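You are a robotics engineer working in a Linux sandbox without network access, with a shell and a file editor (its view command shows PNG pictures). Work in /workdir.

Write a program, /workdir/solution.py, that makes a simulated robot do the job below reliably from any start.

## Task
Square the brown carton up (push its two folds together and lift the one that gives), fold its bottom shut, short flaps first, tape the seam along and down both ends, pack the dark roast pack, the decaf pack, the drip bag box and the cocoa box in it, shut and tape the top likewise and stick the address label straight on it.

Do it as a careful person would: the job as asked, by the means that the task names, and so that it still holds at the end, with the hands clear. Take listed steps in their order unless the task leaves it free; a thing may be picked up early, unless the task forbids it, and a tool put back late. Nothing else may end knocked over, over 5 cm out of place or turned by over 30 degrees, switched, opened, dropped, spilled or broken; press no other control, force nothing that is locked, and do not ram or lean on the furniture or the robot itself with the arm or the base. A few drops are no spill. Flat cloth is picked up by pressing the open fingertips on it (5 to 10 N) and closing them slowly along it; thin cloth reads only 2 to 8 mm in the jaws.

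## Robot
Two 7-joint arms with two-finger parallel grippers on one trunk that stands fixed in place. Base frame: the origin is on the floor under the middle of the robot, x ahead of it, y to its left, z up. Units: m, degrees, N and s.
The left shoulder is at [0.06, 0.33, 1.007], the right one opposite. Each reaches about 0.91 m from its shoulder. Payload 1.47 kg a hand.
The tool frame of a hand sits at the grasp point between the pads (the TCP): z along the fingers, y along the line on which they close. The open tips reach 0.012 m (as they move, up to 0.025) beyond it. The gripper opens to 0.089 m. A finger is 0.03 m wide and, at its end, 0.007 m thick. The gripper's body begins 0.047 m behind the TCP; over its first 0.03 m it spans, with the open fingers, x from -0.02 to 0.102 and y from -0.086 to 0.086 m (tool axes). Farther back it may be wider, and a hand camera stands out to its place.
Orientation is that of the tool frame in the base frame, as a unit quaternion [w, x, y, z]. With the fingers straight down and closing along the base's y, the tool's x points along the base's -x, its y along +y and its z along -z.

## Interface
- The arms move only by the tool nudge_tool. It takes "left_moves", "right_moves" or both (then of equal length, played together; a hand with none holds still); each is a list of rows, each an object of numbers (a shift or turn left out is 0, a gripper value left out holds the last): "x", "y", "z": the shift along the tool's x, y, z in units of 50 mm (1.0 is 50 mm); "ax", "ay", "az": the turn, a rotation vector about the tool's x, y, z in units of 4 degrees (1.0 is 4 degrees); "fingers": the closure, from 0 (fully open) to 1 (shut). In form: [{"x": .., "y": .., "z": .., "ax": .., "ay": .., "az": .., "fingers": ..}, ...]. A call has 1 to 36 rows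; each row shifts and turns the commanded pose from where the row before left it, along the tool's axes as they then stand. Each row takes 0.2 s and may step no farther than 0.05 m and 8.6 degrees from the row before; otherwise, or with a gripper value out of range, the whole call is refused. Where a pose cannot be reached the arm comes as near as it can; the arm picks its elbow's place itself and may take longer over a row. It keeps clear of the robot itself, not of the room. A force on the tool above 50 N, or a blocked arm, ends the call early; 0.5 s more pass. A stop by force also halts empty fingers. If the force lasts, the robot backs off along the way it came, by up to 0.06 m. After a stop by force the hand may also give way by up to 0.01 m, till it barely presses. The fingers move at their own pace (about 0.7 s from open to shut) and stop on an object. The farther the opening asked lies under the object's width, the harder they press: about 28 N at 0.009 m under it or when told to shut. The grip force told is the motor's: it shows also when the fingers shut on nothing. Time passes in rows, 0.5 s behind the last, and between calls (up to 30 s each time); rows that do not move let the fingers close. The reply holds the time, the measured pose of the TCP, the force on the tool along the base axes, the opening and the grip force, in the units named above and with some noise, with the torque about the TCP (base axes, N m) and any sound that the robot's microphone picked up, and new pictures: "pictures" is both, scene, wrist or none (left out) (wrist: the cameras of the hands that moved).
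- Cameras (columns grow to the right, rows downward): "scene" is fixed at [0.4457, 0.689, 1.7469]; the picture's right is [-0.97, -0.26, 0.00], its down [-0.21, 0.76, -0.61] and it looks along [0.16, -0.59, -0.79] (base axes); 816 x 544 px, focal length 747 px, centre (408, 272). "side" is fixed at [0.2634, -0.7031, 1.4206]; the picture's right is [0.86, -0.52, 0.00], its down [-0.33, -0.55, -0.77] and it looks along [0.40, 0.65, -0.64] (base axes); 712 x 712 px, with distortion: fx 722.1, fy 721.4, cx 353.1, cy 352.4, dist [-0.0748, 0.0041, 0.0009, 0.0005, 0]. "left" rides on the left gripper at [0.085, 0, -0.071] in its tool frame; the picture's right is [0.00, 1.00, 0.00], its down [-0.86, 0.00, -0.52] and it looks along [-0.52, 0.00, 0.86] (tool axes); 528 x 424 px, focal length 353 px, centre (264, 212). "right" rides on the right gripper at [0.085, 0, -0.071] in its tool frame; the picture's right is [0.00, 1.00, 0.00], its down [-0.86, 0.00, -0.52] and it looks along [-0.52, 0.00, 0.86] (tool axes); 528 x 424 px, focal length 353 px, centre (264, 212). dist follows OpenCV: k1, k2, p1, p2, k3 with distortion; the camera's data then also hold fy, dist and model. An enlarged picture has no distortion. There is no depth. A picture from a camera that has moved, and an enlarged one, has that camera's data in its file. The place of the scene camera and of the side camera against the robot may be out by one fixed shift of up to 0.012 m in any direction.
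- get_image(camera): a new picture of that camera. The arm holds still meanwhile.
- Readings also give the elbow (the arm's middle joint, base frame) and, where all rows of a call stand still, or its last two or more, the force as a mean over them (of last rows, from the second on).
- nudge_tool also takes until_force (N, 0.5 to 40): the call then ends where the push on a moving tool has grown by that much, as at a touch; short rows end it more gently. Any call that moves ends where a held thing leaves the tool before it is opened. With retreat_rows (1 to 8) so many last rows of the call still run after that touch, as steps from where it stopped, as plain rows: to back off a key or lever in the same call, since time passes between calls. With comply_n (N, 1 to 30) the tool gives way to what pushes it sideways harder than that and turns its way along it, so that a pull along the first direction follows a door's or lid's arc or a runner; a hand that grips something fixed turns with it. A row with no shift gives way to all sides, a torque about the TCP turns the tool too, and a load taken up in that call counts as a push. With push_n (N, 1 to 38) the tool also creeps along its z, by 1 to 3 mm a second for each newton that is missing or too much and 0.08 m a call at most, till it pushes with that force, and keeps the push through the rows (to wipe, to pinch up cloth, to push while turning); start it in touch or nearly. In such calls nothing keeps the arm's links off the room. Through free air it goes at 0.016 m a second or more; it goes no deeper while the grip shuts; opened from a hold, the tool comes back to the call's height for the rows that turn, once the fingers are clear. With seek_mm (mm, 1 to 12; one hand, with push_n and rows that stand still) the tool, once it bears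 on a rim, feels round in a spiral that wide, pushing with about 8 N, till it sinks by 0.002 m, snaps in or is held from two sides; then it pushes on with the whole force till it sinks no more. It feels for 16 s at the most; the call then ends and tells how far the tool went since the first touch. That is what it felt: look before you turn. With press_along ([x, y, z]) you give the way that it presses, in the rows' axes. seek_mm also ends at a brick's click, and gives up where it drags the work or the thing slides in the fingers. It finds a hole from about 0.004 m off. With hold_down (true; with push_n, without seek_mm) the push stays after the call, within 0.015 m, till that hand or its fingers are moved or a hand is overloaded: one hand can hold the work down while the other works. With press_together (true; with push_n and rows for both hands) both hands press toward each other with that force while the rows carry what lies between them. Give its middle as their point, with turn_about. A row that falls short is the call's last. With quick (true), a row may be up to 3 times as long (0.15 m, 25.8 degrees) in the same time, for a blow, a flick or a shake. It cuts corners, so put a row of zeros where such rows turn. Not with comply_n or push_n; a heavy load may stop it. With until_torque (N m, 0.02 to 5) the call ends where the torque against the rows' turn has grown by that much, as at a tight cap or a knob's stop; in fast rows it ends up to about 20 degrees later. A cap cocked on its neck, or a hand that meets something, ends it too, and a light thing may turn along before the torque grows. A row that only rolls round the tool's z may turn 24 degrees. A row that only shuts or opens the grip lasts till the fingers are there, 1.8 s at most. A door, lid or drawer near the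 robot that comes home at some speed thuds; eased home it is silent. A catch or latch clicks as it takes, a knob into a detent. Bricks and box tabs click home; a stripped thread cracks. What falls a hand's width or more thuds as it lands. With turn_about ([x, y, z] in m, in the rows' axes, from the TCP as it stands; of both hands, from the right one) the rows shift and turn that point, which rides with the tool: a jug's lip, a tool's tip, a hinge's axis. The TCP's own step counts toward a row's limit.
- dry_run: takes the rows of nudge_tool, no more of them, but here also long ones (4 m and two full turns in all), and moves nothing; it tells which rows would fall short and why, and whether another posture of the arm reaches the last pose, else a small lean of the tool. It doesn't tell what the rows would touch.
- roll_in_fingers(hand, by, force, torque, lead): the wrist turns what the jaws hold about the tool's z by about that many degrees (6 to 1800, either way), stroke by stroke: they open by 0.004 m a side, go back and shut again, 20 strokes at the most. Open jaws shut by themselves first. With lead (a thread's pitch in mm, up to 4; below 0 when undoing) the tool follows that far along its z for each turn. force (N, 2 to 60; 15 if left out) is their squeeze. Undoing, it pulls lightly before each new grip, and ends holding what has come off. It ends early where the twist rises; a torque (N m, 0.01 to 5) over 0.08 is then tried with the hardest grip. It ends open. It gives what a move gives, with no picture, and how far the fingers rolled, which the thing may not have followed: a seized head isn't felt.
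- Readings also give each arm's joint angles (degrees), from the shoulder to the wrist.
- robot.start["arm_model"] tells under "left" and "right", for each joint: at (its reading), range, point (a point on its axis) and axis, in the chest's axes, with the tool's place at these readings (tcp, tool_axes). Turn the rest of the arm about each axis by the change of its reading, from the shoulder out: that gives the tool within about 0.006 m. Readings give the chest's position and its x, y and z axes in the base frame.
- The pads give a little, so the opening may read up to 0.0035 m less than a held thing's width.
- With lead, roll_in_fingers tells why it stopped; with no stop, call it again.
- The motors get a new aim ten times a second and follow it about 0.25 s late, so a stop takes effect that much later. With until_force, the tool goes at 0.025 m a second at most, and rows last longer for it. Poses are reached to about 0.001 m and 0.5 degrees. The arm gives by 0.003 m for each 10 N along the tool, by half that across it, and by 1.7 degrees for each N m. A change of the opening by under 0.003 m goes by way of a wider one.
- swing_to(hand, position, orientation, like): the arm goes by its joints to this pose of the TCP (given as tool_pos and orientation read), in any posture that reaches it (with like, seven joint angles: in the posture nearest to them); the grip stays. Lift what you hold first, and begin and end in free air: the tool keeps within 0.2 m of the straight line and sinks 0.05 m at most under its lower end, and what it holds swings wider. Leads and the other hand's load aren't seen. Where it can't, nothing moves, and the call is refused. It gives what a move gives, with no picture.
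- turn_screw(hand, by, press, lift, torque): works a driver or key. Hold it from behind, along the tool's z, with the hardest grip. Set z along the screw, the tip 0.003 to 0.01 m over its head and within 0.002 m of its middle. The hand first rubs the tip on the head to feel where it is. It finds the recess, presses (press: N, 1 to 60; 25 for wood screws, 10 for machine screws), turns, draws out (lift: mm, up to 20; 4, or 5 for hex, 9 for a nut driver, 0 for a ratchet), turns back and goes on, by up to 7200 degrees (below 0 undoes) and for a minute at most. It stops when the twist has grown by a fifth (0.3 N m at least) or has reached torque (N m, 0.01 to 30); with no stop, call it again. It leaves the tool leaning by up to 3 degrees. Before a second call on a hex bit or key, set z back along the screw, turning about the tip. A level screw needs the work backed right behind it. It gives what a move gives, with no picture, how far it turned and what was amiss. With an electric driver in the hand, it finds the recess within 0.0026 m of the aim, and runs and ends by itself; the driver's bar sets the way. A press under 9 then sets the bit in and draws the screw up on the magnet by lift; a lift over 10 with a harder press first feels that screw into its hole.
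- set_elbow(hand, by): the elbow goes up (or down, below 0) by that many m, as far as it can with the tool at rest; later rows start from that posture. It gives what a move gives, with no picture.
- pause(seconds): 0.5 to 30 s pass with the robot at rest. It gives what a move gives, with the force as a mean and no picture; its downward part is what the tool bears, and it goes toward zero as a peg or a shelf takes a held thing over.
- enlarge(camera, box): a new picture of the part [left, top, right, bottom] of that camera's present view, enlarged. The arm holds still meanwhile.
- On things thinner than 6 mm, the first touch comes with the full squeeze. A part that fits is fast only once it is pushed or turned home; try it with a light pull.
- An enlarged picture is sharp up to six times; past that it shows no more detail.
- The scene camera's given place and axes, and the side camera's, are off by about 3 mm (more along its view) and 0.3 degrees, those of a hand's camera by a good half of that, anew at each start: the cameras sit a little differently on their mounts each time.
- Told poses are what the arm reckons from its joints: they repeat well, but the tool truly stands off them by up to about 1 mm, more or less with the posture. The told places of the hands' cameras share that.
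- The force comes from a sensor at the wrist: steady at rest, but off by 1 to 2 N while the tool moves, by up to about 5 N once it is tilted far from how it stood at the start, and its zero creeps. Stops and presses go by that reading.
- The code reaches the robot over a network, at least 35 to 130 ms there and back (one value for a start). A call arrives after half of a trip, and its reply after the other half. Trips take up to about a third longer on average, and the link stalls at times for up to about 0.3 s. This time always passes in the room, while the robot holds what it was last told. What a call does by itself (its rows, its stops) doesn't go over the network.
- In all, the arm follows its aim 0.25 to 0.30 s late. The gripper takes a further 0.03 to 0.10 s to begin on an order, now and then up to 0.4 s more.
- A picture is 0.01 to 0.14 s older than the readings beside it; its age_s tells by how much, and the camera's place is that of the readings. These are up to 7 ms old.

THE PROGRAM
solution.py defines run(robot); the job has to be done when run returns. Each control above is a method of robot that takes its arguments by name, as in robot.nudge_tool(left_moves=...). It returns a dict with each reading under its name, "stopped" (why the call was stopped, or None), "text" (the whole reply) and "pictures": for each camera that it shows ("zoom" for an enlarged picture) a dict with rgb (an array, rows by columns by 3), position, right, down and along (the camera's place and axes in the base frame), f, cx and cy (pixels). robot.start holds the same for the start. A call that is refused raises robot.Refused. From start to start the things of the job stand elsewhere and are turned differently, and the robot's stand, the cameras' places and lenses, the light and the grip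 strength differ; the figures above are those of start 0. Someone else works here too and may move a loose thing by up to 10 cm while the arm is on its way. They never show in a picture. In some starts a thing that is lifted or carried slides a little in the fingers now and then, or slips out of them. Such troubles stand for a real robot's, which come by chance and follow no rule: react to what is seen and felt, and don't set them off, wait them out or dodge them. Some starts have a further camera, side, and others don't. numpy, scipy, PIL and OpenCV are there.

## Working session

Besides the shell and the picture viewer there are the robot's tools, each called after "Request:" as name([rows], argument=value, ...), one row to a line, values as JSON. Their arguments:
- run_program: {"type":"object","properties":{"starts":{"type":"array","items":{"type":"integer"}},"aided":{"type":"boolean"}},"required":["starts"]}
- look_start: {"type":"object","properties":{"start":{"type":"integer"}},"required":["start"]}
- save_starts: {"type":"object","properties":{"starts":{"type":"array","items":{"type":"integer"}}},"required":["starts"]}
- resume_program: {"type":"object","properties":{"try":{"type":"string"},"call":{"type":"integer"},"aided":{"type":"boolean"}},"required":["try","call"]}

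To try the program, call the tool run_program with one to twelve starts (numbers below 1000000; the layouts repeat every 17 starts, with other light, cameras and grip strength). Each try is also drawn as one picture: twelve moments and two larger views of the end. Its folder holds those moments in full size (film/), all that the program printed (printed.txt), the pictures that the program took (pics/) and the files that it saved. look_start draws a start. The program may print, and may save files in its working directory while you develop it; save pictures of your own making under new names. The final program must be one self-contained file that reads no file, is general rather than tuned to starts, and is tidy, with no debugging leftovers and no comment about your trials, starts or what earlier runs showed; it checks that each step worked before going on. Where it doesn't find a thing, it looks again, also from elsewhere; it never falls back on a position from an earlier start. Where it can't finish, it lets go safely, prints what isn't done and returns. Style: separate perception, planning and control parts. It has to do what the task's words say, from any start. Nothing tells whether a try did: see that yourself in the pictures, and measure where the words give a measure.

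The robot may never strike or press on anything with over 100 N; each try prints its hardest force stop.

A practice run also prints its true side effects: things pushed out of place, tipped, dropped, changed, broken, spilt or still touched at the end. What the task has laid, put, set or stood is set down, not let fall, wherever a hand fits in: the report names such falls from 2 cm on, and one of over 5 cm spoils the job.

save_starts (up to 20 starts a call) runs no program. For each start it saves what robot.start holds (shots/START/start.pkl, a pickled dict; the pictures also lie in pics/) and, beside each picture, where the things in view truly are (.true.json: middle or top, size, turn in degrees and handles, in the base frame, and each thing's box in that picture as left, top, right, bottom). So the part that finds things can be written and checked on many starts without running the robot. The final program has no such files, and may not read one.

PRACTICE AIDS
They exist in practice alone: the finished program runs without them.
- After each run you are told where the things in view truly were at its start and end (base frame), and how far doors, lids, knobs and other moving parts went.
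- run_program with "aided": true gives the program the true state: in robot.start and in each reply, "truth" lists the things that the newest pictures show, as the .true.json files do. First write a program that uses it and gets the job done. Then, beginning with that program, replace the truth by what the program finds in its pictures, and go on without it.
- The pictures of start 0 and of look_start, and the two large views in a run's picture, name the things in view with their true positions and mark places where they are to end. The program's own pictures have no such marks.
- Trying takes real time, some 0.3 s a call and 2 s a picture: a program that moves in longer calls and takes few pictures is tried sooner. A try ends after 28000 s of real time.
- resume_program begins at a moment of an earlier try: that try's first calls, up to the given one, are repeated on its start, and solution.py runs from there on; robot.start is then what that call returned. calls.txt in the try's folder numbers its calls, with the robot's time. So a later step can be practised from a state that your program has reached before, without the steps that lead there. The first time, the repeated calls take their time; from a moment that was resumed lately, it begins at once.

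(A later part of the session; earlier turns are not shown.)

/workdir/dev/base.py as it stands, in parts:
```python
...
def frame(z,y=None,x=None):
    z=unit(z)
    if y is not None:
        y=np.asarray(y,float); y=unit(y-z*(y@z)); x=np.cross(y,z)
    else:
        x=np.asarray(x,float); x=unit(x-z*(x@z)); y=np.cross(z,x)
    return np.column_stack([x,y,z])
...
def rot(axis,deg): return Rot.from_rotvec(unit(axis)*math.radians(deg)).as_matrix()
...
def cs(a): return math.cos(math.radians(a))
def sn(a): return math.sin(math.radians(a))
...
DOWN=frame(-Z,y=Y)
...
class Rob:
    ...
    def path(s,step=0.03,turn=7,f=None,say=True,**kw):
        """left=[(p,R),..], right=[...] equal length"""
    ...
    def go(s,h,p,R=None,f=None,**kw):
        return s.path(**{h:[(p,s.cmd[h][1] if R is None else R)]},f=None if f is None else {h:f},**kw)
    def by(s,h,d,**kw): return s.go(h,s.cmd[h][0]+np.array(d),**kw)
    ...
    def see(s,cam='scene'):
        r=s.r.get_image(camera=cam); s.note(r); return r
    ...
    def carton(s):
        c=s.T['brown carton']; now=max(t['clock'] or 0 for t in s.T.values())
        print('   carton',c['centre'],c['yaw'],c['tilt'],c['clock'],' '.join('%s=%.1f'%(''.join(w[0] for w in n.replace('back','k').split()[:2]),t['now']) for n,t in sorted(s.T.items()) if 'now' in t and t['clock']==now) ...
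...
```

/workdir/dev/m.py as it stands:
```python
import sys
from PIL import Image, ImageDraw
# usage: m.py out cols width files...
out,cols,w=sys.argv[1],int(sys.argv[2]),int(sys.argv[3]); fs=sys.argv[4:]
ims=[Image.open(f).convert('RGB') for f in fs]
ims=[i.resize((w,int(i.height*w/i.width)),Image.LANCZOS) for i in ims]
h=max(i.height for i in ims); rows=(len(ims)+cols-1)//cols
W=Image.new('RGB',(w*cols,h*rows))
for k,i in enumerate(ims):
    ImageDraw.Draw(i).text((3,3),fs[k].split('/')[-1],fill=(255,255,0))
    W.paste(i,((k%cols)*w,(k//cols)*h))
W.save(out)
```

Request:
resume_program(try="024_start7", call=17, aided=true)

```text
start 7: the program ran to its end; ended at 89 s after 20 calls; force stops 0; side effects: none; picture: runs/025_start7/film.png
truly, at the start (base frame, m): brown carton middle [0.655, 0.1, 0.742], turned -90.0 degrees; dark roast pack middle [0.588, 0.28, 0.762], turned -95.0 degrees; brown carton inside top [0.605, 0.099, 0.838], turned -90.0 degrees; decaf pack middle [0.587, -0.27, 0.762], turned -26.0 degrees; drip bag box middle [0.876, 0.254, 0.76], turned -134.0 degrees; cocoa box middle [0.754, -0.317, 0.761], turned -1.0 degrees; address label middle [0.636, 0.43, 0.815], turned -94.0 degrees; brown carton back bottom flap middle [0.551, -0.091, 0.752], turned to 0.0 degrees (shut 90.0, open 0.0); brown carton right bottom flap middle [0.555, -0.106, 0.745], turned to -0.0 degrees (shut 90.0, open 0.0); brown carton back wall middle [0.655, -0.09, 0.752], turned to 178.0 degrees (shut 90.0, open 0.0); brown carton right wall middle [0.655, -0.106, 0.745], turned to 2.0 degrees (shut 90.0, open 0.0); brown carton front bottom flap middle [0.551, 0.099, 0.742], turned to 0.0 degrees (shut 90.0, open 0.0); brown carton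 left bottom flap middle [0.555, 0.114, 0.749], turned to 0.0 degrees (shut 90.0, open 0.0); brown carton left wall middle [0.654, 0.115, 0.749], turned to 2.0 degrees (shut 90.0, open 0.0); brown carton back top flap middle [0.759, -0.09, 0.752], turned to 0.0 degrees (shut 90.0, open 0.0); brown carton right top flap middle [0.755, -0.105, 0.745], turned to -0.0 degrees (shut 90.0, open 0.0)
truly, at the end (base frame, m): brown carton middle [0.615, 0.087, 0.891], turned -180.0 degrees; dark roast pack middle [0.588, 0.28, 0.762], turned -95.0 degrees; brown carton inside top [0.616, -0.01, 0.941], turned -180.0 degrees; decaf pack middle [0.587, -0.27, 0.762], turned -26.0 degrees; drip bag box middle [0.876, 0.254, 0.76], turned -134.0 degrees; cocoa box middle [0.754, -0.317, 0.761], turned -1.0 degrees; address label middle [0.636, 0.43, 0.815], turned -94.0 degrees; brown carton back bottom flap middle [0.615, -0.107, 0.995], turned to -0.0 degrees (shut 90.0, open 0.0); brown carton front bottom flap middle [0.615, 0.087, 0.995], turned to 0.0 degrees (shut 90.0, open 0.0); brown carton back wall middle [0.615, -0.107, 0.891], turned to 90.5 degrees (shut 90.0, open 0.0); brown carton front top flap middle [0.615, 0.087, 0.788], turned to -0.2 degrees (shut 90.0, open 0.0); brown carton back top flap middle [0.615, -0.106, 0.788], turned to 0.6 degrees (shut 90.0, open 0.0); brown carton left bottom flap middle [0.727, -0.009, 0.991], turned to 0.0 degrees (shut 90.0, open 0.0); brown carton left wall middle [0.727, -0.009, 0.891], turned to 89.5 degrees (shut 90.0, open 0.0); brown carton right bottom flap middle [0.503, -0.01, 0.991], turned to 0.1 degrees (shut 90.0, open 0.0); brown carton right wall middle [0.503, -0.01, 0.891], turned to 89.5 degrees (shut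 90.0, open 0.0)
truly, parts that move: brown carton back bottom flap turns from 90 (shut) to 0 (open) degrees: 0 at the start, 0 to 0 on the way, -0 at the end; brown carton right bottom flap turns from 90 (shut) to 0 (open) degrees: -0 at the start, -0 to 0.1 on the way, 0.1 at the end; brown carton back wall turns from 90 (shut) to 0 (open) degrees: 178 at the start, 47.2 to 178 on the way, 90.5 at the end; brown carton right wall turns from 90 (shut) to 0 (open) degrees: 2 at the start, 2 to 132.8 on the way, 89.5 at the end; brown carton front bottom flap turns from 90 (shut) to 0 (open) degrees: 0 at the start, 0 to 0 on the way, 0 at the end; brown carton left bottom flap turns from 90 (shut) to 0 (open) degrees: 0 at the start, 0 to 0 on the way, 0 at the end; brown carton left wall turns from 90 (shut) to 0 (open) degrees: 2 at the start, 2 to 132.8 on the way, 89.5 at the end; brown carton back top flap turns from 90 (shut) to 0 (open) degrees: 0 at the start, 0 to 0.6 on the way, 0.6 at the end
3 F[0.5 -3.7 0.9] w44.4 q[-34 53 38 96 64 73 -136]
t68.6/8 l [631 112 903] e[1.2 3.4 -0.2] 0.3 F[-0.6 4.6 0.1] w43.9 q[-26 50 31 96 71 76 -138] | r [630 -132 904] e[0.4 -3.9 0.4] 0.2 F[1.0 -6.3 1.6] w44.4 q[-34 53 38 96 64 73 -136]
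t69.4/10 l [632 112 904] e[1.5 5.2 -0.0] 0.4 F[-0.4 6.8 0.5] w44.4 q[-26 50 31 96 71 75 -138] | r [631 -132 904] e[1.1 -5.6 0.4] 0.2 F[-0.1 -8.7 2.3] w44.9 q[-34 53 38 96 64 73 -136]
t70.2/11 l [632 111 904] e[2.5 6.6 -0.0] 0.5 F[-0.4 9.5 1.4] w44.9 q[-26 50 31 96 71 75 -138] | r [631 -132 904] e[1.3 -7.6 0.4] 0.4 F[-0.3 -10.6 2.8] w44.9 q[-34 53 38 96 64 73 -136]
gap 0.015999999999999993
   carton [0.653, 0.086, 0.853] -90.0 89 None 
t79.1/26 l [667 112 924] e[2.1 7.3 -2.2] 0.7 F[0.2 8.9 -1.3] w44.9 q[-21 51 26 87 73 78 -42] | r [666 -131 925] e[1.2 -7.1 -0.9] 0.2 F[0.4 -9.7 0.0] w45.3 q[-26 53 31 87 68 78 -42]
   carton [0.618, 0.087, 0.903] -180.0 90 None 
t80.3/30 l [666 112 917] e[1.5 7.1 -2.1] 0.7 F[0.2 8.1 -1.2] w44.9 | r [666 -131 918] e[1.1 -7.2 -1.3] 0.2 F[0.7 -8.8 0.3] w45.3
t81.1/31 l [667 112 914] e[1.8 7.4 -2.0] 0.7 F[0.4 8.7 -0.7] w44.9 | r [666 -131 915] e[1.2 -7.0 -0.8] 0.2 F[0.9 -9.3 0.2] w44.9
t81.9/32 l [667 112 912] e[1.9 7.5 -1.6] 0.5 F[0.0 8.8 -0.1] w44.9 | r [666 -131 914] e[1.2 -7.2 0.0] 0.2 F[1.1 -8.7 1.7] w44.9
t82.7/33 l [667 112 912] e[2.2 7.4 -0.9] 0.5 F[0.5 9.0 0.2] w44.9 | r [666 -132 914] e[1.5 -7.3 0.5] 0.2 F[1.1 -8.9 1.8] w44.9
t83.5/35 l [667 112 911] e[1.8 7.5 -0.7] 0.4 F[0.6 8.6 0.9] w44.4 | r [667 -131 913] e[1.9 -7.0 0.9] 0.2 F[0.9 -9.5 2.5] w44.9
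t84.3/36 l [667 112 911] e[1.9 7.1 0.0] 0.4 F[-0.6 9.8 1.4] w44.9 | r [667 -132 913] e[1.9 -7.3 1.8] 0.2 F[1.1 -9.5 3.1] w45.3
t85.1/38 l [667 112 910] e[1.9 7.2 0.4] 0.2 F[0.5 8.4 1.5] w44.4 | r [667 -132 913] e[1.7 -7.3 2.7] 0.3 F[2.5 -9.4 4.4] w45.3
t85.9/39 l [667 112 910] e[1.9 7.0 1.1] 0.5 F[0.5 8.6 2.2] w44.9 | r [667 -132 912] e[1.8 -7.3 3.4] 0.4 F[0.4 -9.7 5.5] w45.5
  !! stopped in row 6 (right hand): the held thing left the tool; the commanded pose is now the
t87.5/41 l [665 113 911] e[0.0 0.0 0.0] 0.0 F[-0.2 0.3 -0.1] w43.9 | r [664 -132 911] e[0.0 0.0 0.0] 0.0 F[0.9 -1.0 0.5] w44.4
t88.9/44 l [665 188 960] e[0.2 -0.4 -0.7] 0.3 F[-0.5 -0.3 -0.3] w43.9 | r [665 -208 961] e[0.1 -0.1 0.1] 0.3 F[0.5 -0.5 0.6] w43.9
   carton [0.615, 0.087, 0.891] -180.0 90 88.9 kb=-0.0 kt=0.6 kw=90.5 fb=0.0 ft=-0.2 lb=0.0 lw=89.5 rb=0.1 rw=89.5
{'left wall': [0.727, -0.009, 0.891], 'back wall': [0.615, -0.107, 0.891], 'right wall': [0.503, -0.01, 0.891]}
```

```bash
cd /workdir
tail -2 runs/025_start7/calls.txt; cat > dev/e13.py <<'EOF'
TIP=np.array([[x,y,0.0245] for x in(-.016,.016) for y in(-.006,.006)])
def on_flap(H,d,a,r,R,off=0):
    e=Z*cs(a)+d*sn(a); n=Z*sn(a)-d*cs(a); P=TIP@R.T
    return H+e*(r-(R[:,2]*0.0245)@e)+n*(0.0035+off-(P@n).min()),R
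def run(robot):
    b=Rob(robot); c=np.array([0.615,-0.01,0.891]); b.showq=False
    T=lambda t:frame(-Z*cs(t)+X*sn(t),x=X*cs(t)+Z*sn(t))
    H=c+0.052*Z-0.11*X
    b.path(right=[([0.55,-0.22,1.08],T(45)),([0.44,-0.1,1.08],T(45)),on_flap(H,X,0,.075,T(45),0.015)],f=dict(right=1))
    def near(a): return on_flap(H,X,a,np.interp(a,[0,90,130],[.075,.07,.06]),T(np.interp(a,[0,60,130],[45,35,15])))
    for a0,a1 in ((0,25),(25,50),(50,90),(90,110),(110,125)):
        b.path(right=[near(a) for a in np.linspace(a0,a1,8)],pictures='scene' if a1 in(50,125) else None); b.carton()
    robot.pause(seconds=5)
    b.path(right=[near(a) for a in np.linspace(125,50,12)]); b.carton()
    H=c+0.052*Z+0.11*X
    def far(a): return on_flap(H,-X,a,np.interp(a,[0,90,130],[.075,.07,.06]),T(np.interp(a,[0,60,130],[15,15,5])))
    b.showq=True
    p=on_flap(H,-X,0,.075,T(15),0.015)
    b.path(right=[([0.6,-0.01,1.09],T(20)),(p[0]+0.045*Z,p[1]),p]); b.see(); b.carton(); b.showq=False
    for a0,a1 in ((0,25),(25,50),(50,90),(90,110),(110,125)):
        b.path(right=[far(a) for a in np.linspace(a0,a1,8)],pictures='scene' if a1 in(50,125) else None); b.carton()
    robot.pause(seconds=10)
    b.path(right=[far(a) for a in np.linspace(125,50,12)]); b.carton()
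    b.path(right=[([0.6,-0.01,1.09],T(20)),([0.55,-0.2,1.1],T(20))]); b.see(); b.carton()
EOF
cd dev; cat base.py kin.py e13.py > ../solution.py
```

```text
36 87.5 s nudge_tool
37 88.9 s nudge_tool
```

Request:
resume_program(try="025_start7", call=37, aided=true)

```text
start 7: the program ran to its end; ended at 143 s after 19 calls; force stops 0; side effects: none; picture: runs/026_start7/film.png
truly, at the start (base frame, m): brown carton middle [0.655, 0.1, 0.742], turned -90.0 degrees; dark roast pack middle [0.588, 0.28, 0.762], turned -95.0 degrees; brown carton inside top [0.605, 0.099, 0.838], turned -90.0 degrees; decaf pack middle [0.587, -0.27, 0.762], turned -26.0 degrees; drip bag box middle [0.876, 0.254, 0.76], turned -134.0 degrees; cocoa box middle [0.754, -0.317, 0.761], turned -1.0 degrees; address label middle [0.636, 0.43, 0.815], turned -94.0 degrees; brown carton back bottom flap middle [0.551, -0.091, 0.752], turned to 0.0 degrees (shut 90.0, open 0.0); brown carton right bottom flap middle [0.555, -0.106, 0.745], turned to -0.0 degrees (shut 90.0, open 0.0); brown carton back wall middle [0.655, -0.09, 0.752], turned to 178.0 degrees (shut 90.0, open 0.0); brown carton right wall middle [0.655, -0.106, 0.745], turned to 2.0 degrees (shut 90.0, open 0.0); brown carton front bottom flap middle [0.551, 0.099, 0.742], turned to 0.0 degrees (shut 90.0, open 0.0); brown carton left bottom flap middle [0.555, 0.114, 0.749], turned to 0.0 degrees (shut 90.0, open 0.0); brown carton left wall middle [0.654, 0.115, 0.749], turned to 2.0 degrees (shut 90.0, open 0.0); brown carton back top flap middle [0.759, -0.09, 0.752], turned to 0.0 degrees (shut 90.0, open 0.0); brown carton right top flap middle [0.755, -0.105, 0.745], turned to -0.0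 degrees (shut 90.0, open 0.0)
truly, at the end (base frame, m): brown carton middle [0.708, 0.085, 0.891], turned -177.0 degrees; dark roast pack middle [0.588, 0.28, 0.762], turned -95.0 degrees; brown carton inside top [0.713, -0.012, 0.941], turned -177.0 degrees; decaf pack middle [0.587, -0.27, 0.762], turned -26.0 degrees; drip bag box middle [0.876, 0.254, 0.76], turned -134.0 degrees; cocoa box middle [0.754, -0.317, 0.761], turned -1.0 degrees; address label middle [0.636, 0.43, 0.815], turned -94.0 degrees; brown carton front bottom flap middle [0.708, 0.085, 0.995], turned to 0.0 degrees (shut 90.0, open 0.0); brown carton back bottom flap middle [0.699, -0.109, 0.995], turned to -0.0 degrees (shut 90.0, open 0.0); brown carton front top flap middle [0.708, 0.084, 0.788], turned to 0.2 degrees (shut 90.0, open 0.0); brown carton right bottom flap middle [0.593, -0.017, 0.991], turned to 1.4 degrees (shut 90.0, open 0.0); brown carton right wall middle [0.592, -0.018, 0.891], turned to 84.3 degrees (shut 90.0, open 0.0); brown carton left bottom flap middle [0.815, -0.007, 0.991], turned to 0.0 degrees (shut 90.0, open 0.0); brown carton left wall middle [0.815, -0.007, 0.891], turned to 84.3 degrees (shut 90.0, open 0.0); brown carton back wall middle [0.699, -0.109, 0.891], turned to 95.7 degrees (shut 90.0, open 0.0); brown carton right top flap middle [0.592, -0.017, 0.792], turned to 0.1 degrees (shut 90.0, open 0.0)
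truly, parts that move: brown carton back bottom flap turns from 90 (shut) to 0 (open) degrees: 0 at the start, 0 to 0 on the way, -0 at the end; brown carton right bottom flap turns from 90 (shut) to 0 (open) degrees: -0 at the start, -0 to 13.7 on the way, 1.4 at the end; brown carton back wall turns from 90 (shut) to 0 (open) degrees: 178 at the start, 47.2 to 178 on the way, 95.7 at the end; brown carton right wall turns from 90 (shut) to 0 (open) degrees: 2 at the start, 2 to 132.8 on the way, 84.3 at the end; brown carton front bottom flap turns from 90 (shut) to 0 (open) degrees: 0 at the start, 0 to 0 on the way, 0 at the end; brown carton left bottom flap turns from 90 (shut) to 0 (open) degrees: 0 at the start, 0 to 0 on the way, 0 at the end; brown carton left wall turns from 90 (shut) to 0 (open) degrees: 2 at the start, 2 to 132.8 on the way, 84.3 at the end; brown carton back top flap turns from 90 (shut) to 0 (open) degrees: 0 at the start, 0 to 0.7 on the way, 0.7 at the end
lw=86.6 rb=2.1 rt=0.1 rw=86.6
t99.0/16 r [544 -10 1013] e[0.9 0.4 0.7] 0.5 F[-0.3 0.2 -0.5] w0.0
   carton [0.686, 0.085, 0.891] -178.0 90 99.0 kb=-0.0 kw=94.7 fb=0.0 ft=-0.1 lb=0.0 lw=85.3 rb=1.8 rt=0.1 rw=85.3
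t101.2/21 r [565 -10 976] e[1.0 0.1 0.0] 0.2 F[-0.1 0.1 -0.4] w0.0
   carton [0.707, 0.084, 0.891] -177.0 90 101.2 kb=-0.0 kt=0.6 kw=95.6 fb=0.0 ft=-0.1 lb=0.0 rb=1.5 rt=0.1 rw=84.4
t103.4/24 r [563 -10 957] e[1.0 0.3 0.6] 0.4 F[-0.1 0.3 -0.2] w0.0
   carton [0.707, 0.084, 0.891] -177.0 90 103.4 kb=-0.0 kt=0.6 kw=95.6 fb=0.0 ft=-0.1 lb=0.0 rb=1.5 rt=0.1 rw=84.4
t105.6/27 r [559 -10 945] e[1.4 0.2 0.3] 0.4 F[-0.2 0.2 -0.1] w0.0
   carton [0.707, 0.084, 0.891] -177.0 90 105.6 kb=-0.0 kt=0.6 kw=95.6 fb=0.0 ft=-0.1 lb=0.0 rb=1.5 rt=0.1 rw=84.4
t114.3/38 r [544 -10 1013] e[1.5 -0.1 0.4] 0.4 F[-0.1 0.2 -0.3] w0.0
   carton [0.707, 0.084, 0.891] -177.0 90 114.3 kb=-0.0 kw=95.6 fb=0.0 ft=-0.1 lb=0.0 lw=84.4 rb=1.5 rt=0.1 rw=84.4
  !! right hand o row 8 (row 8: the arm is stretched; short by 0.005 m and 0.0 degrees)
t116.6/42 r [698 -12 1087] e[0.0 0.0 0.0] 0.0 F[-0.2 0.2 -0.2] w0.0 q[-141 -58 122 22 44 94 19]
   carton [0.708, 0.084, 0.891] -177.0 90 None kt=0.6
  !! right hand o row 1 (row 1: the arm is stretched; short by 0.015 m and 0.0 degrees)
t117.5/44 r [699 -12 1084] e[0.0 0.0 0.0] 0.0 F[-0.1 0.3 0.0] w0.0
   carton [0.708, 0.084, 0.891] -177.0 90 117.5 kb=-0.0 kw=95.7 fb=0.0 ft=-0.1 lb=0.0 lw=84.3 rb=1.3 rt=0.1 rw=84.3
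t120.0/49 r [673 -10 1026] e[-0.6 0.5 -0.0] 0.1 F[0.0 1.5 0.0] w0.0
   carton [0.708, 0.084, 0.891] -177.0 90 120.0 kb=-0.0 kw=95.7 fb=0.0 ft=-0.1 lb=0.0 lw=84.3 rb=1.3 rt=0.1 rw=84.3
t122.3/51 r [650 -10 973] e[-0.5 0.1 -0.4] 0.2 F[-0.1 0.4 0.0] w0.0
   carton [0.708, 0.084, 0.891] -177.0 90 122.3 kb=-0.0 kw=95.7 fb=0.0 ft=-0.1 lb=0.0 lw=84.3 rb=1.3 rt=0.1 rw=84.3
t124.5/54 r [658 -11 960] e[-0.6 -0.7 9.0] 0.6 F[-0.1 0.4 12.6] w0.0
   carton [0.708, 0.085, 0.891] -177.0 90 124.5 kb=-0.0 kt=0.5 kw=95.7 fb=0.0 lb=0.0 lw=84.3 rb=6.6 rt=0.1 rw=84.3
t126.7/58 r [665 -11 955] e[-1.0 -1.4 13.7] 1.2 F[1.0 0.7 17.7] w0.0
   carton [0.708, 0.084, 0.891] -177.0 90 126.7 kb=-0.0 kt=0.6 kw=95.7 fb=0.0 lb=0.0 lw=84.3 rb=13.4 rt=0.1 rw=84.3
t140.2/78 r [674 -10 1026] e[-0.0 -0.4 -0.3] 0.4 F[-0.1 0.9 -0.2] w0.0
   carton [0.708, 0.085, 0.891] -177.0 90 140.2 kb=-0.0 kw=95.7 fb=0.0 ft=0.2 lb=0.0 lw=84.3 rb=1.4 rt=0.1 rw=84.3
t143.0/81 r [549 -200 1100] e[-0.8 0.3 -0.1] 0.2 F[-0.2 0.5 -0.6] w0.0
   carton [0.708, 0.085, 0.891] -177.0 90 None kt=0.6
```

```bash
cd /workdir; head -6 runs/026_start7/printed.txt; python3 dev/m.py v/a.png 3 520 $(ls runs/026_start7/pics/*scene.png | tail -6| head -3)
```

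```text
t94.6/7 r [459 -9 1035] e[0.8 0.7 0.1] 0.1 F[0.2 0.4 -0.6] w0.0
t96.8/11 r [512 -10 1033] e[1.1 0.1 0.3] 0.3 F[-0.2 0.3 -0.4] w0.0
   carton [0.653, 0.086, 0.891] -179.0 90 96.8 kb=-0.0 kw=93.4 fb=0.0 ft=-0.1 lb=0.0 lw=86.6 rb=2.1 rt=0.1 rw=86.6
t99.0/16 r [544 -10 1013] e[0.9 0.4 0.7] 0.5 F[-0.3 0.2 -0.5] w0.0
   carton [0.686, 0.085, 0.891] -178.0 90 99.0 kb=-0.0 kw=94.7 fb=0.0 ft=-0.1 lb=0.0 lw=85.3 rb=1.8 rt=0.1 rw=85.3
t101.2/21 r [565 -10 976] e[1.0 0.1 0.0] 0.2 F[-0.1 0.1 -0.4] w0.0
```

View /workdir/v/a.png

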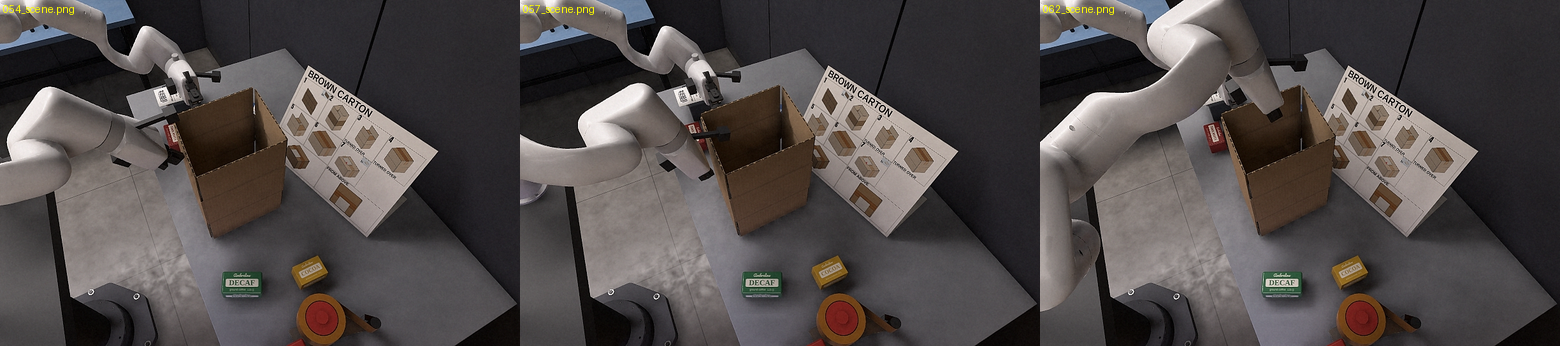

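```bash
cd /workdir
cat > dev/e13.py <<'EOF'
TIP=np.array([[x,y,0.0245] for x in(-.016,.016) for y in(-.006,.006)])
from scipy.spatial.transform import Slerp
def mix(A,B,t): return A@Rot.from_rotvec(np.clip(t,0,1)*Rot.from_matrix(A.T@B).as_rotvec()).as_matrix()
def on_flap(H,d,a,r,R,off=0):
    e=Z*cs(a)+d*sn(a); n=Z*sn(a)-d*cs(a); P=TIP@R.T
    return H+e*(r-(R[:,2]*0.0245)@e)+n*(0.0035+off-(P@n).min()),R
def on_edge(H,d,a,R,q,up=0,out=0):
    e=Z*cs(a)+d*sn(a); n=Z*sn(a)-d*cs(a)
    return H+0.095*e+0.0035*n*min(1,0.5+a/10)+Z*(up-np.interp(a,[0,12,45],[.003,.003,.0005]))-R@np.array(q)-out*d,R
def run(robot):
    b=Rob(robot); c=np.array([0.615,-0.01,0.891]); b.showq=False
    T=lambda t:frame(-Z*cs(t)+X*sn(t),x=X*cs(t)+Z*sn(t))
    H=c+0.052*Z-0.11*X; q=[0,0,.0245]
    b.path(right=[([0.55,-0.22,1.1],T(10)),on_edge(H,X,0,T(10),q,0.04),on_edge(H,X,0,T(10),q,0.008)],f=dict(right=1))
    b.path(right=[on_edge(H,X,0,T(10),q)],step=0.003)
    for a0,a1 in ((0,10),(10,25),(25,45),(45,65)):
        b.path(right=[on_edge(H,X,a,T(10),q) for a in np.linspace(a0,a1,6)[1:]]); b.carton()
    def near(a): return on_flap(H,X,a,np.interp(a,[65,90,130],[.09,.07,.06]),T(10))
    for a0,a1 in ((65,90),(90,110),(110,125)):
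        b.path(right=[near(a) for a in np.linspace(a0,a1,6)[1:]],pictures='scene' if a1==125 else None); b.carton()
    robot.pause(seconds=10)
    b.path(right=[near(a) for a in np.linspace(125,65,10)]); b.by('right',0.1*Z); b.carton()
    H=c+0.052*Z+0.11*X; az=np.array([-.707,-.707,0]); R=frame(-Z*cs(28)-az*sn(28),x=[.707,-.707,0]); q=[0,0.006*np.sign(-R[2,1]),.0245]
    b.showq=True
    b.path(right=[on_edge(H,-X,0,R,q,0.025,-0.05),on_edge(H,-X,0,R,q,0.025),on_edge(H,-X,0,R,q,0.008)]); b.showq=False
    b.path(right=[on_edge(H,-X,0,R,q)],step=0.003)
    for a0,a1 in ((0,10),(10,25),(25,45),(45,60)):
        b.path(right=[on_edge(H,-X,a,R,q) for a in np.linspace(a0,a1,6)[1:]]); b.carton()
    def far(a): return on_flap(H,-X,a,np.interp(a,[60,90,130],[.09,.07,.06]),mix(R,T(8),(a-60)/30))
    for a0,a1 in ((60,90),(90,110),(110,125)):
        b.path(right=[far(a) for a in np.linspace(a0,a1,6)[1:]],pictures='scene' if a1==125 else None); b.carton()
    robot.pause(seconds=20)
    b.path(right=[on_flap(H,-X,a,.065,T(8)) for a in np.linspace(125,65,10)])
    b.path(right=[([0.6,-0.01,1.1],T(20)),([0.55,-0.2,1.1],T(20))]); b.see(); b.by('right',0.001*Z); b.carton()
EOF
cd dev; cat base.py kin.py e13.py > ../solution.py
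```

```text
(no output)
```

Request:
resume_program(try="025_start7", call=37, aided=true)

```text
start 7: the program ran to its end; ended at 164 s after 26 calls; force stops 0; side effects: none; picture: runs/027_start7/film.png
truly, at the start (base frame, m): brown carton middle [0.655, 0.1, 0.742], turned -90.0 degrees; dark roast pack middle [0.588, 0.28, 0.762], turned -95.0 degrees; brown carton inside top [0.605, 0.099, 0.838], turned -90.0 degrees; decaf pack middle [0.587, -0.27, 0.762], turned -26.0 degrees; drip bag box middle [0.876, 0.254, 0.76], turned -134.0 degrees; cocoa box middle [0.754, -0.317, 0.761], turned -1.0 degrees; address label middle [0.636, 0.43, 0.815], turned -94.0 degrees; brown carton back bottom flap middle [0.551, -0.091, 0.752], turned to 0.0 degrees (shut 90.0, open 0.0); brown carton right bottom flap middle [0.555, -0.106, 0.745], turned to -0.0 degrees (shut 90.0, open 0.0); brown carton back wall middle [0.655, -0.09, 0.752], turned to 178.0 degrees (shut 90.0, open 0.0); brown carton right wall middle [0.655, -0.106, 0.745], turned to 2.0 degrees (shut 90.0, open 0.0); brown carton front bottom flap middle [0.551, 0.099, 0.742], turned to 0.0 degrees (shut 90.0, open 0.0); brown carton left bottom flap middle [0.555, 0.114, 0.749], turned to 0.0 degrees (shut 90.0, open 0.0); brown carton left wall middle [0.654, 0.115, 0.749], turned to 2.0 degrees (shut 90.0, open 0.0); brown carton back top flap middle [0.759, -0.09, 0.752], turned to 0.0 degrees (shut 90.0, open 0.0); brown carton right top flap middle [0.755, -0.105, 0.745], turned to -0.0 degrees (shut 90.0, open 0.0)
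truly, at the end (base frame, m): brown carton middle [0.637, 0.077, 0.891], turned -175.0 degrees; dark roast pack middle [0.588, 0.28, 0.762], turned -95.0 degrees; brown carton inside top [0.646, -0.019, 0.941], turned -175.0 degrees; decaf pack middle [0.587, -0.27, 0.762], turned -26.0 degrees; drip bag box middle [0.876, 0.254, 0.76], turned -134.0 degrees; cocoa box middle [0.754, -0.317, 0.761], turned -1.0 degrees; address label middle [0.636, 0.43, 0.815], turned -94.0 degrees; brown carton front bottom flap middle [0.637, 0.077, 0.995], turned to 0.0 degrees (shut 90.0, open 0.0); brown carton back bottom flap middle [0.649, -0.116, 0.995], turned to -0.0 degrees (shut 90.0, open 0.0); brown carton left bottom flap middle [0.71, -0.012, 0.963], turned to 66.2 degrees (shut 90.0, open 0.0); brown carton front top flap middle [0.637, 0.077, 0.788], turned to 0.3 degrees (shut 90.0, open 0.0); brown carton right bottom flap middle [0.576, -0.027, 0.961], turned to 68.9 degrees (shut 90.0, open 0.0); brown carton left wall middle [0.754, -0.01, 0.891], turned to 88.3 degrees (shut 90.0, open 0.0); brown carton back wall middle [0.649, -0.116, 0.891], turned to 91.7 degrees (shut 90.0, open 0.0); brown carton right wall middle [0.532, -0.03, 0.891], turned to 88.3 degrees (shut 90.0, open 0.0); brown carton left top flap middle [0.754, -0.01, 0.792], turned to -0.0 degrees (shut 90.0, open 0.0)
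truly, parts that move: brown carton back bottom flap turns from 90 (shut) to 0 (open) degrees: 0 at the start, 0 to 0 on the way, -0 at the end; brown carton right bottom flap turns from 90 (shut) to 0 (open) degrees: -0 at the start, -0 to 117.9 on the way, 68.9 at the end; brown carton back wall turns from 90 (shut) to 0 (open) degrees: 178 at the start, 90.5 to 178 on the way, 91.7 at the end; brown carton right wall turns from 90 (shut) to 0 (open) degrees: 2 at the start, 2 to 89.5 on the way, 88.3 at the end; brown carton front bottom flap turns from 90 (shut) to 0 (open) degrees: 0 at the start, 0 to 0 on the way, 0 at the end; brown carton left bottom flap turns from 90 (shut) to 0 (open) degrees: 0 at the start, -0.2 to 109.7 on the way, 66.2 at the end; brown carton left wall turns from 90 (shut) to 0 (open) degrees: 2 at the start, 2 to 89.5 on the way, 88.3 at the end; brown carton back top flap turns from 90 (shut) to 0 (open) degrees: 0 at the start, 0 to 0.6 on the way, 0.3 at the end
on [0.617, 0.088, 0.892] -180.0 90 103.4 kb=-0.0 kw=90.9 fb=0.0 ft=0.2 lb=0.0 lw=89.1 rb=85.1 rt=0.1 rw=89.1
t105.0/30 r [567 -9 958] e[1.4 0.8 2.2] 0.3 F[1.6 0.5 3.1] w0.0
   carton [0.614, 0.088, 0.894] -180.0 90 105.0 kb=-0.0 kt=0.3 kw=90.9 fb=0.0 lb=0.0 lw=89.1 rb=104.7 rt=0.1 rw=89.1
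t106.6/34 r [561 -9 946] e[1.5 0.9 1.8] 0.3 F[1.3 0.5 3.3] w0.0
   carton [0.612, 0.088, 0.895] -180.0 90 106.6 kb=-0.0 kt=0.3 kw=90.9 fb=0.0 lb=0.0 lw=89.1 rb=117.9 rt=0.1 rw=89.1
t119.8/62 r [579 -9 1012] e[0.1 0.9 0.4] 0.2 F[-0.1 0.2 -0.1] w0.0
t121.2/64 r [580 -10 1112] e[0.8 -0.2 0.2] 0.2 F[-0.2 0.1 -0.4] w0.0
   carton [0.61, 0.088, 0.891] -180.0 90 121.2 kb=-0.0 kw=91.1 fb=0.0 ft=0.2 lb=0.0 lt=0.0 lw=88.9 rb=69.5 rw=88.9
t124.1/69 r [723 -15 1067] e[0.4 -0.7 -0.3] 0.1 F[-0.3 0.0 0.1] w0.0 q[3 38 32 63 -11 57 74]
t125.3/71 r [723 -15 1062] e[0.3 -0.3 2.9] 0.3 F[-0.1 0.1 3.6] w0.0
t126.9/75 r [709 -15 1062] e[1.5 -0.9 2.9] 0.4 F[1.5 0.5 3.3] w0.0
   carton [0.609, 0.087, 0.891] -180.0 90 126.9 kb=-0.0 kw=90.8 fb=0.0 ft=0.2 lb=7.6 lt=0.0 lw=89.2 rb=69.5 rw=89.2
t128.5/78 r [686 -15 1058] e[2.6 -0.7 5.5] 0.7 F[2.3 0.0 5.7] w0.0
   carton [0.602, 0.087, 0.891] -180.0 90 128.5 kb=-0.0 kw=91.2 fb=0.0 ft=0.3 lb=14.9 lt=0.0 lw=88.8 rb=69.4 rw=88.8
t130.1/81 r [656 -13 1045] e[0.1 1.1 8.2] 0.8 F[-2.0 -0.4 9.0] w0.0
   carton [0.602, 0.088, 0.891] -180.0 90 130.1 kb=-0.0 kw=91.3 fb=0.0 ft=1.1 lb=34.9 lt=0.0 lw=88.7 rb=69.4 rw=88.7
t131.7/84 r [640 -13 1022] e[0.2 1.1 4.0] 0.4 F[-1.5 0.3 5.0] w0.0
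   carton [0.609, 0.088, 0.896] -180.0 90 131.7 kb=-0.0 kw=91.3 fb=0.0 ft=1.0 lb=57.6 lt=0.0 lw=88.7 rb=69.4 rw=88.7
t134.3/91 r [652 -9 974] e[0.2 0.9 1.5] 0.4 F[-1.2 0.2 2.5] w0.0
   carton [0.626, 0.078, 0.891] -175.0 90 134.3 kb=-0.0 kw=91.5 fb=0.0 ft=0.1 lb=87.3 lt=-0.0 lw=88.5 rb=69.0 rw=88.5
t135.9/95 r [658 -10 953] e[0.0 0.4 1.7] 0.4 F[-1.6 0.5 2.6] w0.0
   carton [0.632, 0.077, 0.891] -175.0 90 135.9 kb=-0.0 kw=91.6 fb=0.0 ft=0.1 lb=100.9 lt=-0.0 lw=88.4 rb=68.9 rw=88.4
t137.5/101 r [666 -10 942] e[0.6 0.3 1.2] 0.4 F[-1.4 0.2 2.6] w0.0
   carton [0.637, 0.077, 0.891] -175.0 90 137.5 kb=-0.0 kw=91.6 fb=0.0 ft=0.1 lb=109.6 lt=-0.0 lw=88.4 rb=68.9 rw=88.4
t160.7/145 r [668 -10 1006] e[0.5 0.1 0.2] 0.5 F[-0.2 0.3 -0.1] w0.0
t163.5/149 r [550 -200 1099] e[0.0 0.5 -0.6] 0.5 F[0.0 0.3 -0.5] w0.0
t164.4/151 r [550 -199 1100] e[0.2 0.8 -1.2] 0.4 F[0.0 0.4 -0.2] w0.0
   carton [0.637, 0.077, 0.891] -175.0 90 164.4 kb=-0.0 kw=91.7 fb=0.0 ft=0.3 lb=66.2 lt=-0.0 lw=88.3 rb=68.9 rw=88.3
```

```bash
cd /workdir; head -20 runs/027_start7/printed.txt
```

```text
t94.2/7 r [500 -10 1068] e[1.0 0.5 0.7] 0.2 F[-0.1 0.2 0.1] w0.0
t95.4/10 r [500 -9 1063] e[1.4 0.8 4.3] 0.3 F[-0.2 -0.2 5.1] w0.0
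t97.0/13 r [514 -9 1063] e[0.6 1.1 4.4] 0.3 F[-1.5 -0.2 5.9] w0.0
   carton [0.615, 0.088, 0.891] -180.0 90 97.0 kb=-0.0 kw=90.5 fb=0.0 ft=0.2 lb=0.0 lt=0.0 lw=89.5 rb=8.9 rw=89.5
t98.6/16 r [538 -9 1057] e[0.4 1.3 4.3] 0.4 F[-2.0 -0.3 5.3] w0.0
   carton [0.618, 0.088, 0.891] -180.0 90 98.6 kb=-0.0 kw=90.9 fb=0.0 ft=0.3 lb=0.0 lw=89.1 rb=22.1 rt=0.1 rw=89.1
t100.2/19 r [566 -9 1040] e[1.0 0.7 3.7] 0.4 F[-0.2 0.7 4.7] w0.0
   carton [0.618, 0.088, 0.891] -180.0 90 100.2 kb=-0.0 kw=90.9 fb=0.0 ft=0.2 lb=0.0 lw=89.1 rb=42.0 rt=0.1 rw=89.1
t101.8/23 r [587 -10 1014] e[1.5 0.2 3.8] 0.4 F[1.1 0.3 3.8] w0.0
   carton [0.618, 0.088, 0.891] -180.0 90 101.8 kb=-0.0 kw=90.9 fb=0.0 ft=0.2 lb=0.0 lw=89.1 rb=62.5 rt=0.1 rw=89.1
t103.4/26 r [572 -9 977] e[1.5 0.6 3.3] 0.4 F[1.5 0.2 4.4] w0.0
   carton [0.617, 0.088, 0.892] -180.0 90 103.4 kb=-0.0 kw=90.9 fb=0.0 ft=0.2 lb=0.0 lw=89.1 rb=85.1 rt=0.1 rw=89.1
t105.0/30 r [567 -9 958] e[1.4 0.8 2.2] 0.3 F[1.6 0.5 3.1] w0.0
   carton [0.614, 0.088, 0.894] -180.0 90 105.0 kb=-0.0 kt=0.3 kw=90.9 fb=0.0 lb=0.0 lw=89.1 rb=104.7 rt=0.1 rw=89.1
t106.6/34 r [561 -9 946] e[1.5 0.9 1.8] 0.3 F[1.3 0.5 3.3] w0.0
   carton [0.612, 0.088, 0.895] -180.0 90 106.6 kb=-0.0 kt=0.3 kw=90.9 fb=0.0 lb=0.0 lw=89.1 rb=117.9 rt=0.1 rw=89.1
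t119.8/62 r [579 -9 1012] e[0.1 0.9 0.4] 0.2 F[-0.1 0.2 -0.1] w0.0
t121.2/64 r [580 -10 1112] e[0.8 -0.2 0.2] 0.2 F[-0.2 0.1 -0.4] w0.0
   carton [0.61, 0.088, 0.891] -180.0 90 121.2 kb=-0.0 kw=91.1 fb=0.0 ft=0.2 lb=0.0 lt=0.0 lw=88.9 rb=69.5 rw=88.9
t124.1/69 r [723 -15 1067] e[0.4 -0.7 -0.3] 0.1 F[-0.3 0.0 0.1] w0.0 q[3 38 32 63 -11 57 74]
```

```bash
cd /workdir
cat > dev/lib2.py <<'EOF'
def mix(A,B,t): return A@Rot.from_rotvec(np.clip(t,0,1)*Rot.from_matrix(A.T@B).as_rotvec()).as_matrix()
def leaning(az,t,x):
    """fingers down, wrist displaced toward azimuth az by t deg; x = camera side"""
    a=np.array([cs(az),sn(az),0]); return rot(np.cross(Z,a),t)@frame(-Z,x=x)
def on_edge(H,d,a,R,up=0,out=0,press=1):
    e=Z*cs(a)+d*sn(a); n=Z*sn(a)-d*cs(a); q=np.array([0,-0.006*np.clip(R[2,1]/0.1,-1,1),.0245])
    K=H+0.095*e+0.0035*n*min(1,0.5+a/10)-e*np.interp(a,[50,95],[0,0.006])
    return K+Z*(up-press*np.interp(a,[0,20,45,90],[.007,.007,.0035,.0023]))-R@q+d*(np.interp(a,[0,5,25],[0,.0015,0])-out),R
EOF
cat > dev/e13.py <<'EOF'
def run(robot):
    b=Rob(robot); c=np.array([0.615,-0.01,0.891]); b.showq=False
    H=c+0.052*Z-0.11*X; R=leaning(-90,12,X)
    b.path(right=[([0.55,-0.22,1.1],R),on_edge(H,X,0,R,0.04),on_edge(H,X,0,R,0.012)],f=dict(right=1),say=False)
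    b.path(right=[on_edge(H,X,0,R)],step=0.003)
    def near(a,**k): return on_edge(H,X,a,leaning(-90,np.interp(a,[30,80],[12,4]),X),**k)
    for a0,a1 in ((0,30),(30,100)):
        b.path(right=[near(a) for a in np.arange(a0,a1+.1,5)[1:]]); b.carton()
    b.path(right=[near(a,press=0,up=(100-a)*0.0002) for a in np.arange(100,45,-8)],say=False); b.by('right',0.04*Z,say=False); b.carton()
    H=c+0.052*Z+0.11*X
    def far(a,**k):
        az=np.interp(a,[35,80],[-135,-90]); return on_edge(H,-X,a,leaning(az,np.interp(a,[20,80],[28,4]),[cs(az+90),sn(az+90),0]),**k)
    b.path(right=[far(0,up=0.03,out=-0.05),far(0,up=0.03),far(0,up=0.012)],say=False)
    b.path(right=[far(0)],step=0.003)
    for a0,a1 in ((0,30),(30,60),(60,100)):
        b.path(right=[far(a) for a in np.arange(a0,a1+.1,5)[1:]]); b.carton()
    b.path(right=[on_edge(H,-X,a,far(100)[1],press=0,up=(100-a)*0.0002) for a in np.arange(100,45,-8)],say=False); b.carton()
    R=frame(-Z,x=-Y); b.showq=True
    b.path(right=[(c+[0,0.01,0.175],leaning(180,10,X)),(c+[0,0.025,0.17],R)],f=dict(right=0),pictures='scene'); b.carton(); b.showq=False
    for z in (0.06,0.02,0.0,-0.005):
        b.go('right',c+[0,0.025,z+0.01],R,step=0.008); b.carton()
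    robot.pause(seconds=20)
    b.go('right',c+[0,0.025,0.15],R,step=0.012,pictures='scene'); b.carton()
EOF
cd dev; cat base.py kin.py lib2.py e13.py > ../solution.py
```

```text
(no output)
```

Request:
resume_program(try="025_start7", call=37, aided=true)

```text
start 7: the program ran to its end; ended at 151 s after 19 calls; force stops 0; side effects: none; picture: runs/028_start7/film.png
truly, at the start (base frame, m): brown carton middle [0.655, 0.1, 0.742], turned -90.0 degrees; dark roast pack middle [0.588, 0.28, 0.762], turned -95.0 degrees; brown carton inside top [0.605, 0.099, 0.838], turned -90.0 degrees; decaf pack middle [0.587, -0.27, 0.762], turned -26.0 degrees; drip bag box middle [0.876, 0.254, 0.76], turned -134.0 degrees; cocoa box middle [0.754, -0.317, 0.761], turned -1.0 degrees; address label middle [0.636, 0.43, 0.815], turned -94.0 degrees; brown carton back bottom flap middle [0.551, -0.091, 0.752], turned to 0.0 degrees (shut 90.0, open 0.0); brown carton right bottom flap middle [0.555, -0.106, 0.745], turned to -0.0 degrees (shut 90.0, open 0.0); brown carton back wall middle [0.655, -0.09, 0.752], turned to 178.0 degrees (shut 90.0, open 0.0); brown carton right wall middle [0.655, -0.106, 0.745], turned to 2.0 degrees (shut 90.0, open 0.0); brown carton front bottom flap middle [0.551, 0.099, 0.742], turned to 0.0 degrees (shut 90.0, open 0.0); brown carton left bottom flap middle [0.555, 0.114, 0.749], turned to 0.0 degrees (shut 90.0, open 0.0); brown carton left wall middle [0.654, 0.115, 0.749], turned to 2.0 degrees (shut 90.0, open 0.0); brown carton back top flap middle [0.759, -0.09, 0.752], turned to 0.0 degrees (shut 90.0, open 0.0); brown carton right top flap middle [0.755, -0.105, 0.745], turned to -0.0 degrees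 (shut 90.0, open 0.0)
truly, at the end (base frame, m): brown carton middle [0.611, 0.084, 0.891], turned -179.0 degrees; dark roast pack middle [0.588, 0.28, 0.762], turned -95.0 degrees; brown carton inside top [0.612, -0.012, 0.941], turned -179.0 degrees; decaf pack middle [0.587, -0.27, 0.762], turned -26.0 degrees; drip bag box middle [0.876, 0.254, 0.76], turned -134.0 degrees; cocoa box middle [0.754, -0.317, 0.761], turned -1.0 degrees; address label middle [0.636, 0.43, 0.815], turned -94.0 degrees; brown carton front bottom flap middle [0.611, 0.084, 0.995], turned to 0.0 degrees (shut 90.0, open 0.0); brown carton left bottom flap middle [0.674, -0.011, 0.948], turned to 84.0 degrees (shut 90.0, open 0.0); brown carton right bottom flap middle [0.546, -0.014, 0.951], turned to 80.3 degrees (shut 90.0, open 0.0); brown carton back bottom flap middle [0.61, -0.109, 0.995], turned to -0.0 degrees (shut 90.0, open 0.0); brown carton left wall middle [0.722, -0.012, 0.891], turned to 89.2 degrees (shut 90.0, open 0.0); brown carton right wall middle [0.499, -0.014, 0.891], turned to 89.2 degrees (shut 90.0, open 0.0); brown carton back wall middle [0.61, -0.109, 0.891], turned to 90.8 degrees (shut 90.0, open 0.0); brown carton front top flap middle [0.611, 0.084, 0.788], turned to 0.7 degrees (shut 90.0, open 0.0); brown carton left top flap middle [0.722, -0.012, 0.792], turned to 0.0 degrees (shut 90.0, open 0.0)
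truly, parts that move: brown carton back bottom flap turns from 90 (shut) to 0 (open) degrees: 0 at the start, 0 to 0 on the way, -0 at the end; brown carton right bottom flap turns from 90 (shut) to 0 (open) degrees: -0 at the start, -0 to 131.8 on the way, 80.3 at the end; brown carton back wall turns from 90 (shut) to 0 (open) degrees: 178 at the start, 90.5 to 178 on the way, 90.8 at the end; brown carton right wall turns from 90 (shut) to 0 (open) degrees: 2 at the start, 2 to 89.5 on the way, 89.2 at the end; brown carton front bottom flap turns from 90 (shut) to 0 (open) degrees: 0 at the start, 0 to 0 on the way, 0 at the end; brown carton left bottom flap turns from 90 (shut) to 0 (open) degrees: 0 at the start, -0.2 to 137.5 on the way, 84 at the end; brown carton left wall turns from 90 (shut) to 0 (open) degrees: 2 at the start, 2 to 89.5 on the way, 89.2 at the end; brown carton back top flap turns from 90 (shut) to 0 (open) degrees: 0 at the start, 0 to 0.6 on the way, 0.6 at the end
t95.3/8 r [506 -8 1063] e[2.4 0.7 7.0] 0.5 F[-0.2 -0.2 7.9] w0.0
t97.1/12 r [550 -8 1052] e[0.8 0.7 5.7] 0.3 F[-0.8 -0.3 6.5] w0.0
   carton [0.615, 0.088, 0.891] -180.0 90 97.1 kb=-0.0 kw=90.5 fb=0.0 ft=0.2 lb=0.0 lw=89.5 rb=28.7 rt=0.1 rw=89.5
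t100.5/17 r [594 -7 955] e[1.1 0.5 1.3] 0.3 F[0.3 -0.4 2.7] w0.0
   carton [0.611, 0.088, 0.891] -179.0 90 100.5 kb=-0.0 kw=91.3 fb=0.0 ft=0.3 lb=0.0 lw=88.7 rb=100.1 rt=0.1 rw=88.7
   carton [0.611, 0.088, 0.891] -179.0 90 103.7 kb=-0.0 kw=91.5 fb=0.0 ft=0.4 lb=0.0 lt=0.0 lw=88.5 rb=50.7 rw=88.5
t107.8/28 r [724 -14 1062] e[1.5 0.2 6.8] 0.7 F[-0.3 0.3 5.3] w0.0
t109.6/30 r [679 -13 1052] e[1.9 -0.2 5.6] 0.8 F[1.0 0.3 5.2] w0.0
   carton [0.61, 0.087, 0.891] -179.0 90 109.6 kb=-0.0 kw=91.3 fb=0.0 ft=0.1 lb=27.6 lt=0.0 lw=88.7 rb=50.7 rw=88.7
t111.4/33 r [646 -8 1019] e[0.3 0.9 4.2] 0.3 F[-1.9 0.0 4.5] w0.0
   carton [0.609, 0.086, 0.891] -179.0 90 111.4 kb=-0.0 kw=90.9 fb=0.0 ft=0.1 lb=58.3 lt=0.0 lw=89.1 rb=50.7 rw=89.1
t113.6/36 r [638 -7 956] e[1.0 0.8 2.9] 0.4 F[-0.9 0.8 3.2] w0.0
   carton [0.61, 0.083, 0.891] -179.0 90 113.6 kb=-0.0 kw=90.8 fb=0.0 ft=-0.1 lb=100.7 lt=0.0 lw=89.2 rb=50.7 rw=89.2
   carton [0.61, 0.083, 0.891] -179.0 90 116.5 kb=-0.0 kw=90.8 fb=0.0 ft=0.2 lb=53.1 lt=0.0 lw=89.2 rb=50.7 rw=89.2
  !! right hand o row 15 (row 15: the arm is stretched; short by 0.003 m and 7.0 degrees)
t120.2/47 r [614 13 1062] e[0.0 0.0 0.0] 0.0 F[0.0 0.4 0.4] w88.8 q[35 54 -17 19 14 107 112]
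   carton [0.61, 0.083, 0.891] -179.0 90 120.2 kb=-0.0 kw=90.8 fb=0.0 ft=0.2 lb=53.1 lt=0.0 lw=89.2 rb=50.7 rw=89.2
t123.4/53 r [616 16 963] e[0.5 0.5 1.8] 0.6 F[-0.1 0.2 4.7] w89.9
   carton [0.61, 0.084, 0.891] -180.0 90 123.4 kb=-0.0 kw=90.8 fb=0.0 ft=0.6 lb=83.7 lt=0.0 lw=89.2 rb=85.4 rw=89.2
t125.0/55 r [616 16 925] e[1.2 0.6 4.2] 0.7 F[-0.3 0.1 7.1] w89.2
   carton [0.61, 0.084, 0.891] -180.0 90 125.0 kb=-0.0 kw=90.8 fb=0.0 ft=0.7 lb=119.4 lt=0.0 lw=89.2 rb=115.5 rw=89.2
t126.2/57 r [617 15 905] e[1.7 0.1 3.6] 0.7 F[-0.8 0.3 5.9] w89.2
   carton [0.61, 0.084, 0.891] -180.0 90 126.2 kb=-0.0 kw=90.8 fb=0.0 ft=0.7 lb=132.8 lt=0.0 lw=89.2 rb=128.2 rw=89.2
t127.0/59 r [616 15 899] e[1.1 0.4 2.6] 0.7 F[-0.7 0.3 5.7] w89.2
   carton [0.61, 0.084, 0.891] -180.0 90 127.0 kb=-0.0 kw=90.8 fb=0.0 ft=0.7 lb=136.8 lt=0.0 lw=89.2 rb=131.3 rw=89.2
t150.8/97 r [616 15 1040] e[0.8 0.1 -0.7] 0.4 F[-0.1 0.0 -0.5] w88.8
   carton [0.611, 0.084, 0.891] -179.0 90 150.8 kb=-0.0 kw=90.8 fb=0.0 ft=0.7 lb=84.0 lt=0.0 lw=89.2 rb=80.3 rw=89.2
```

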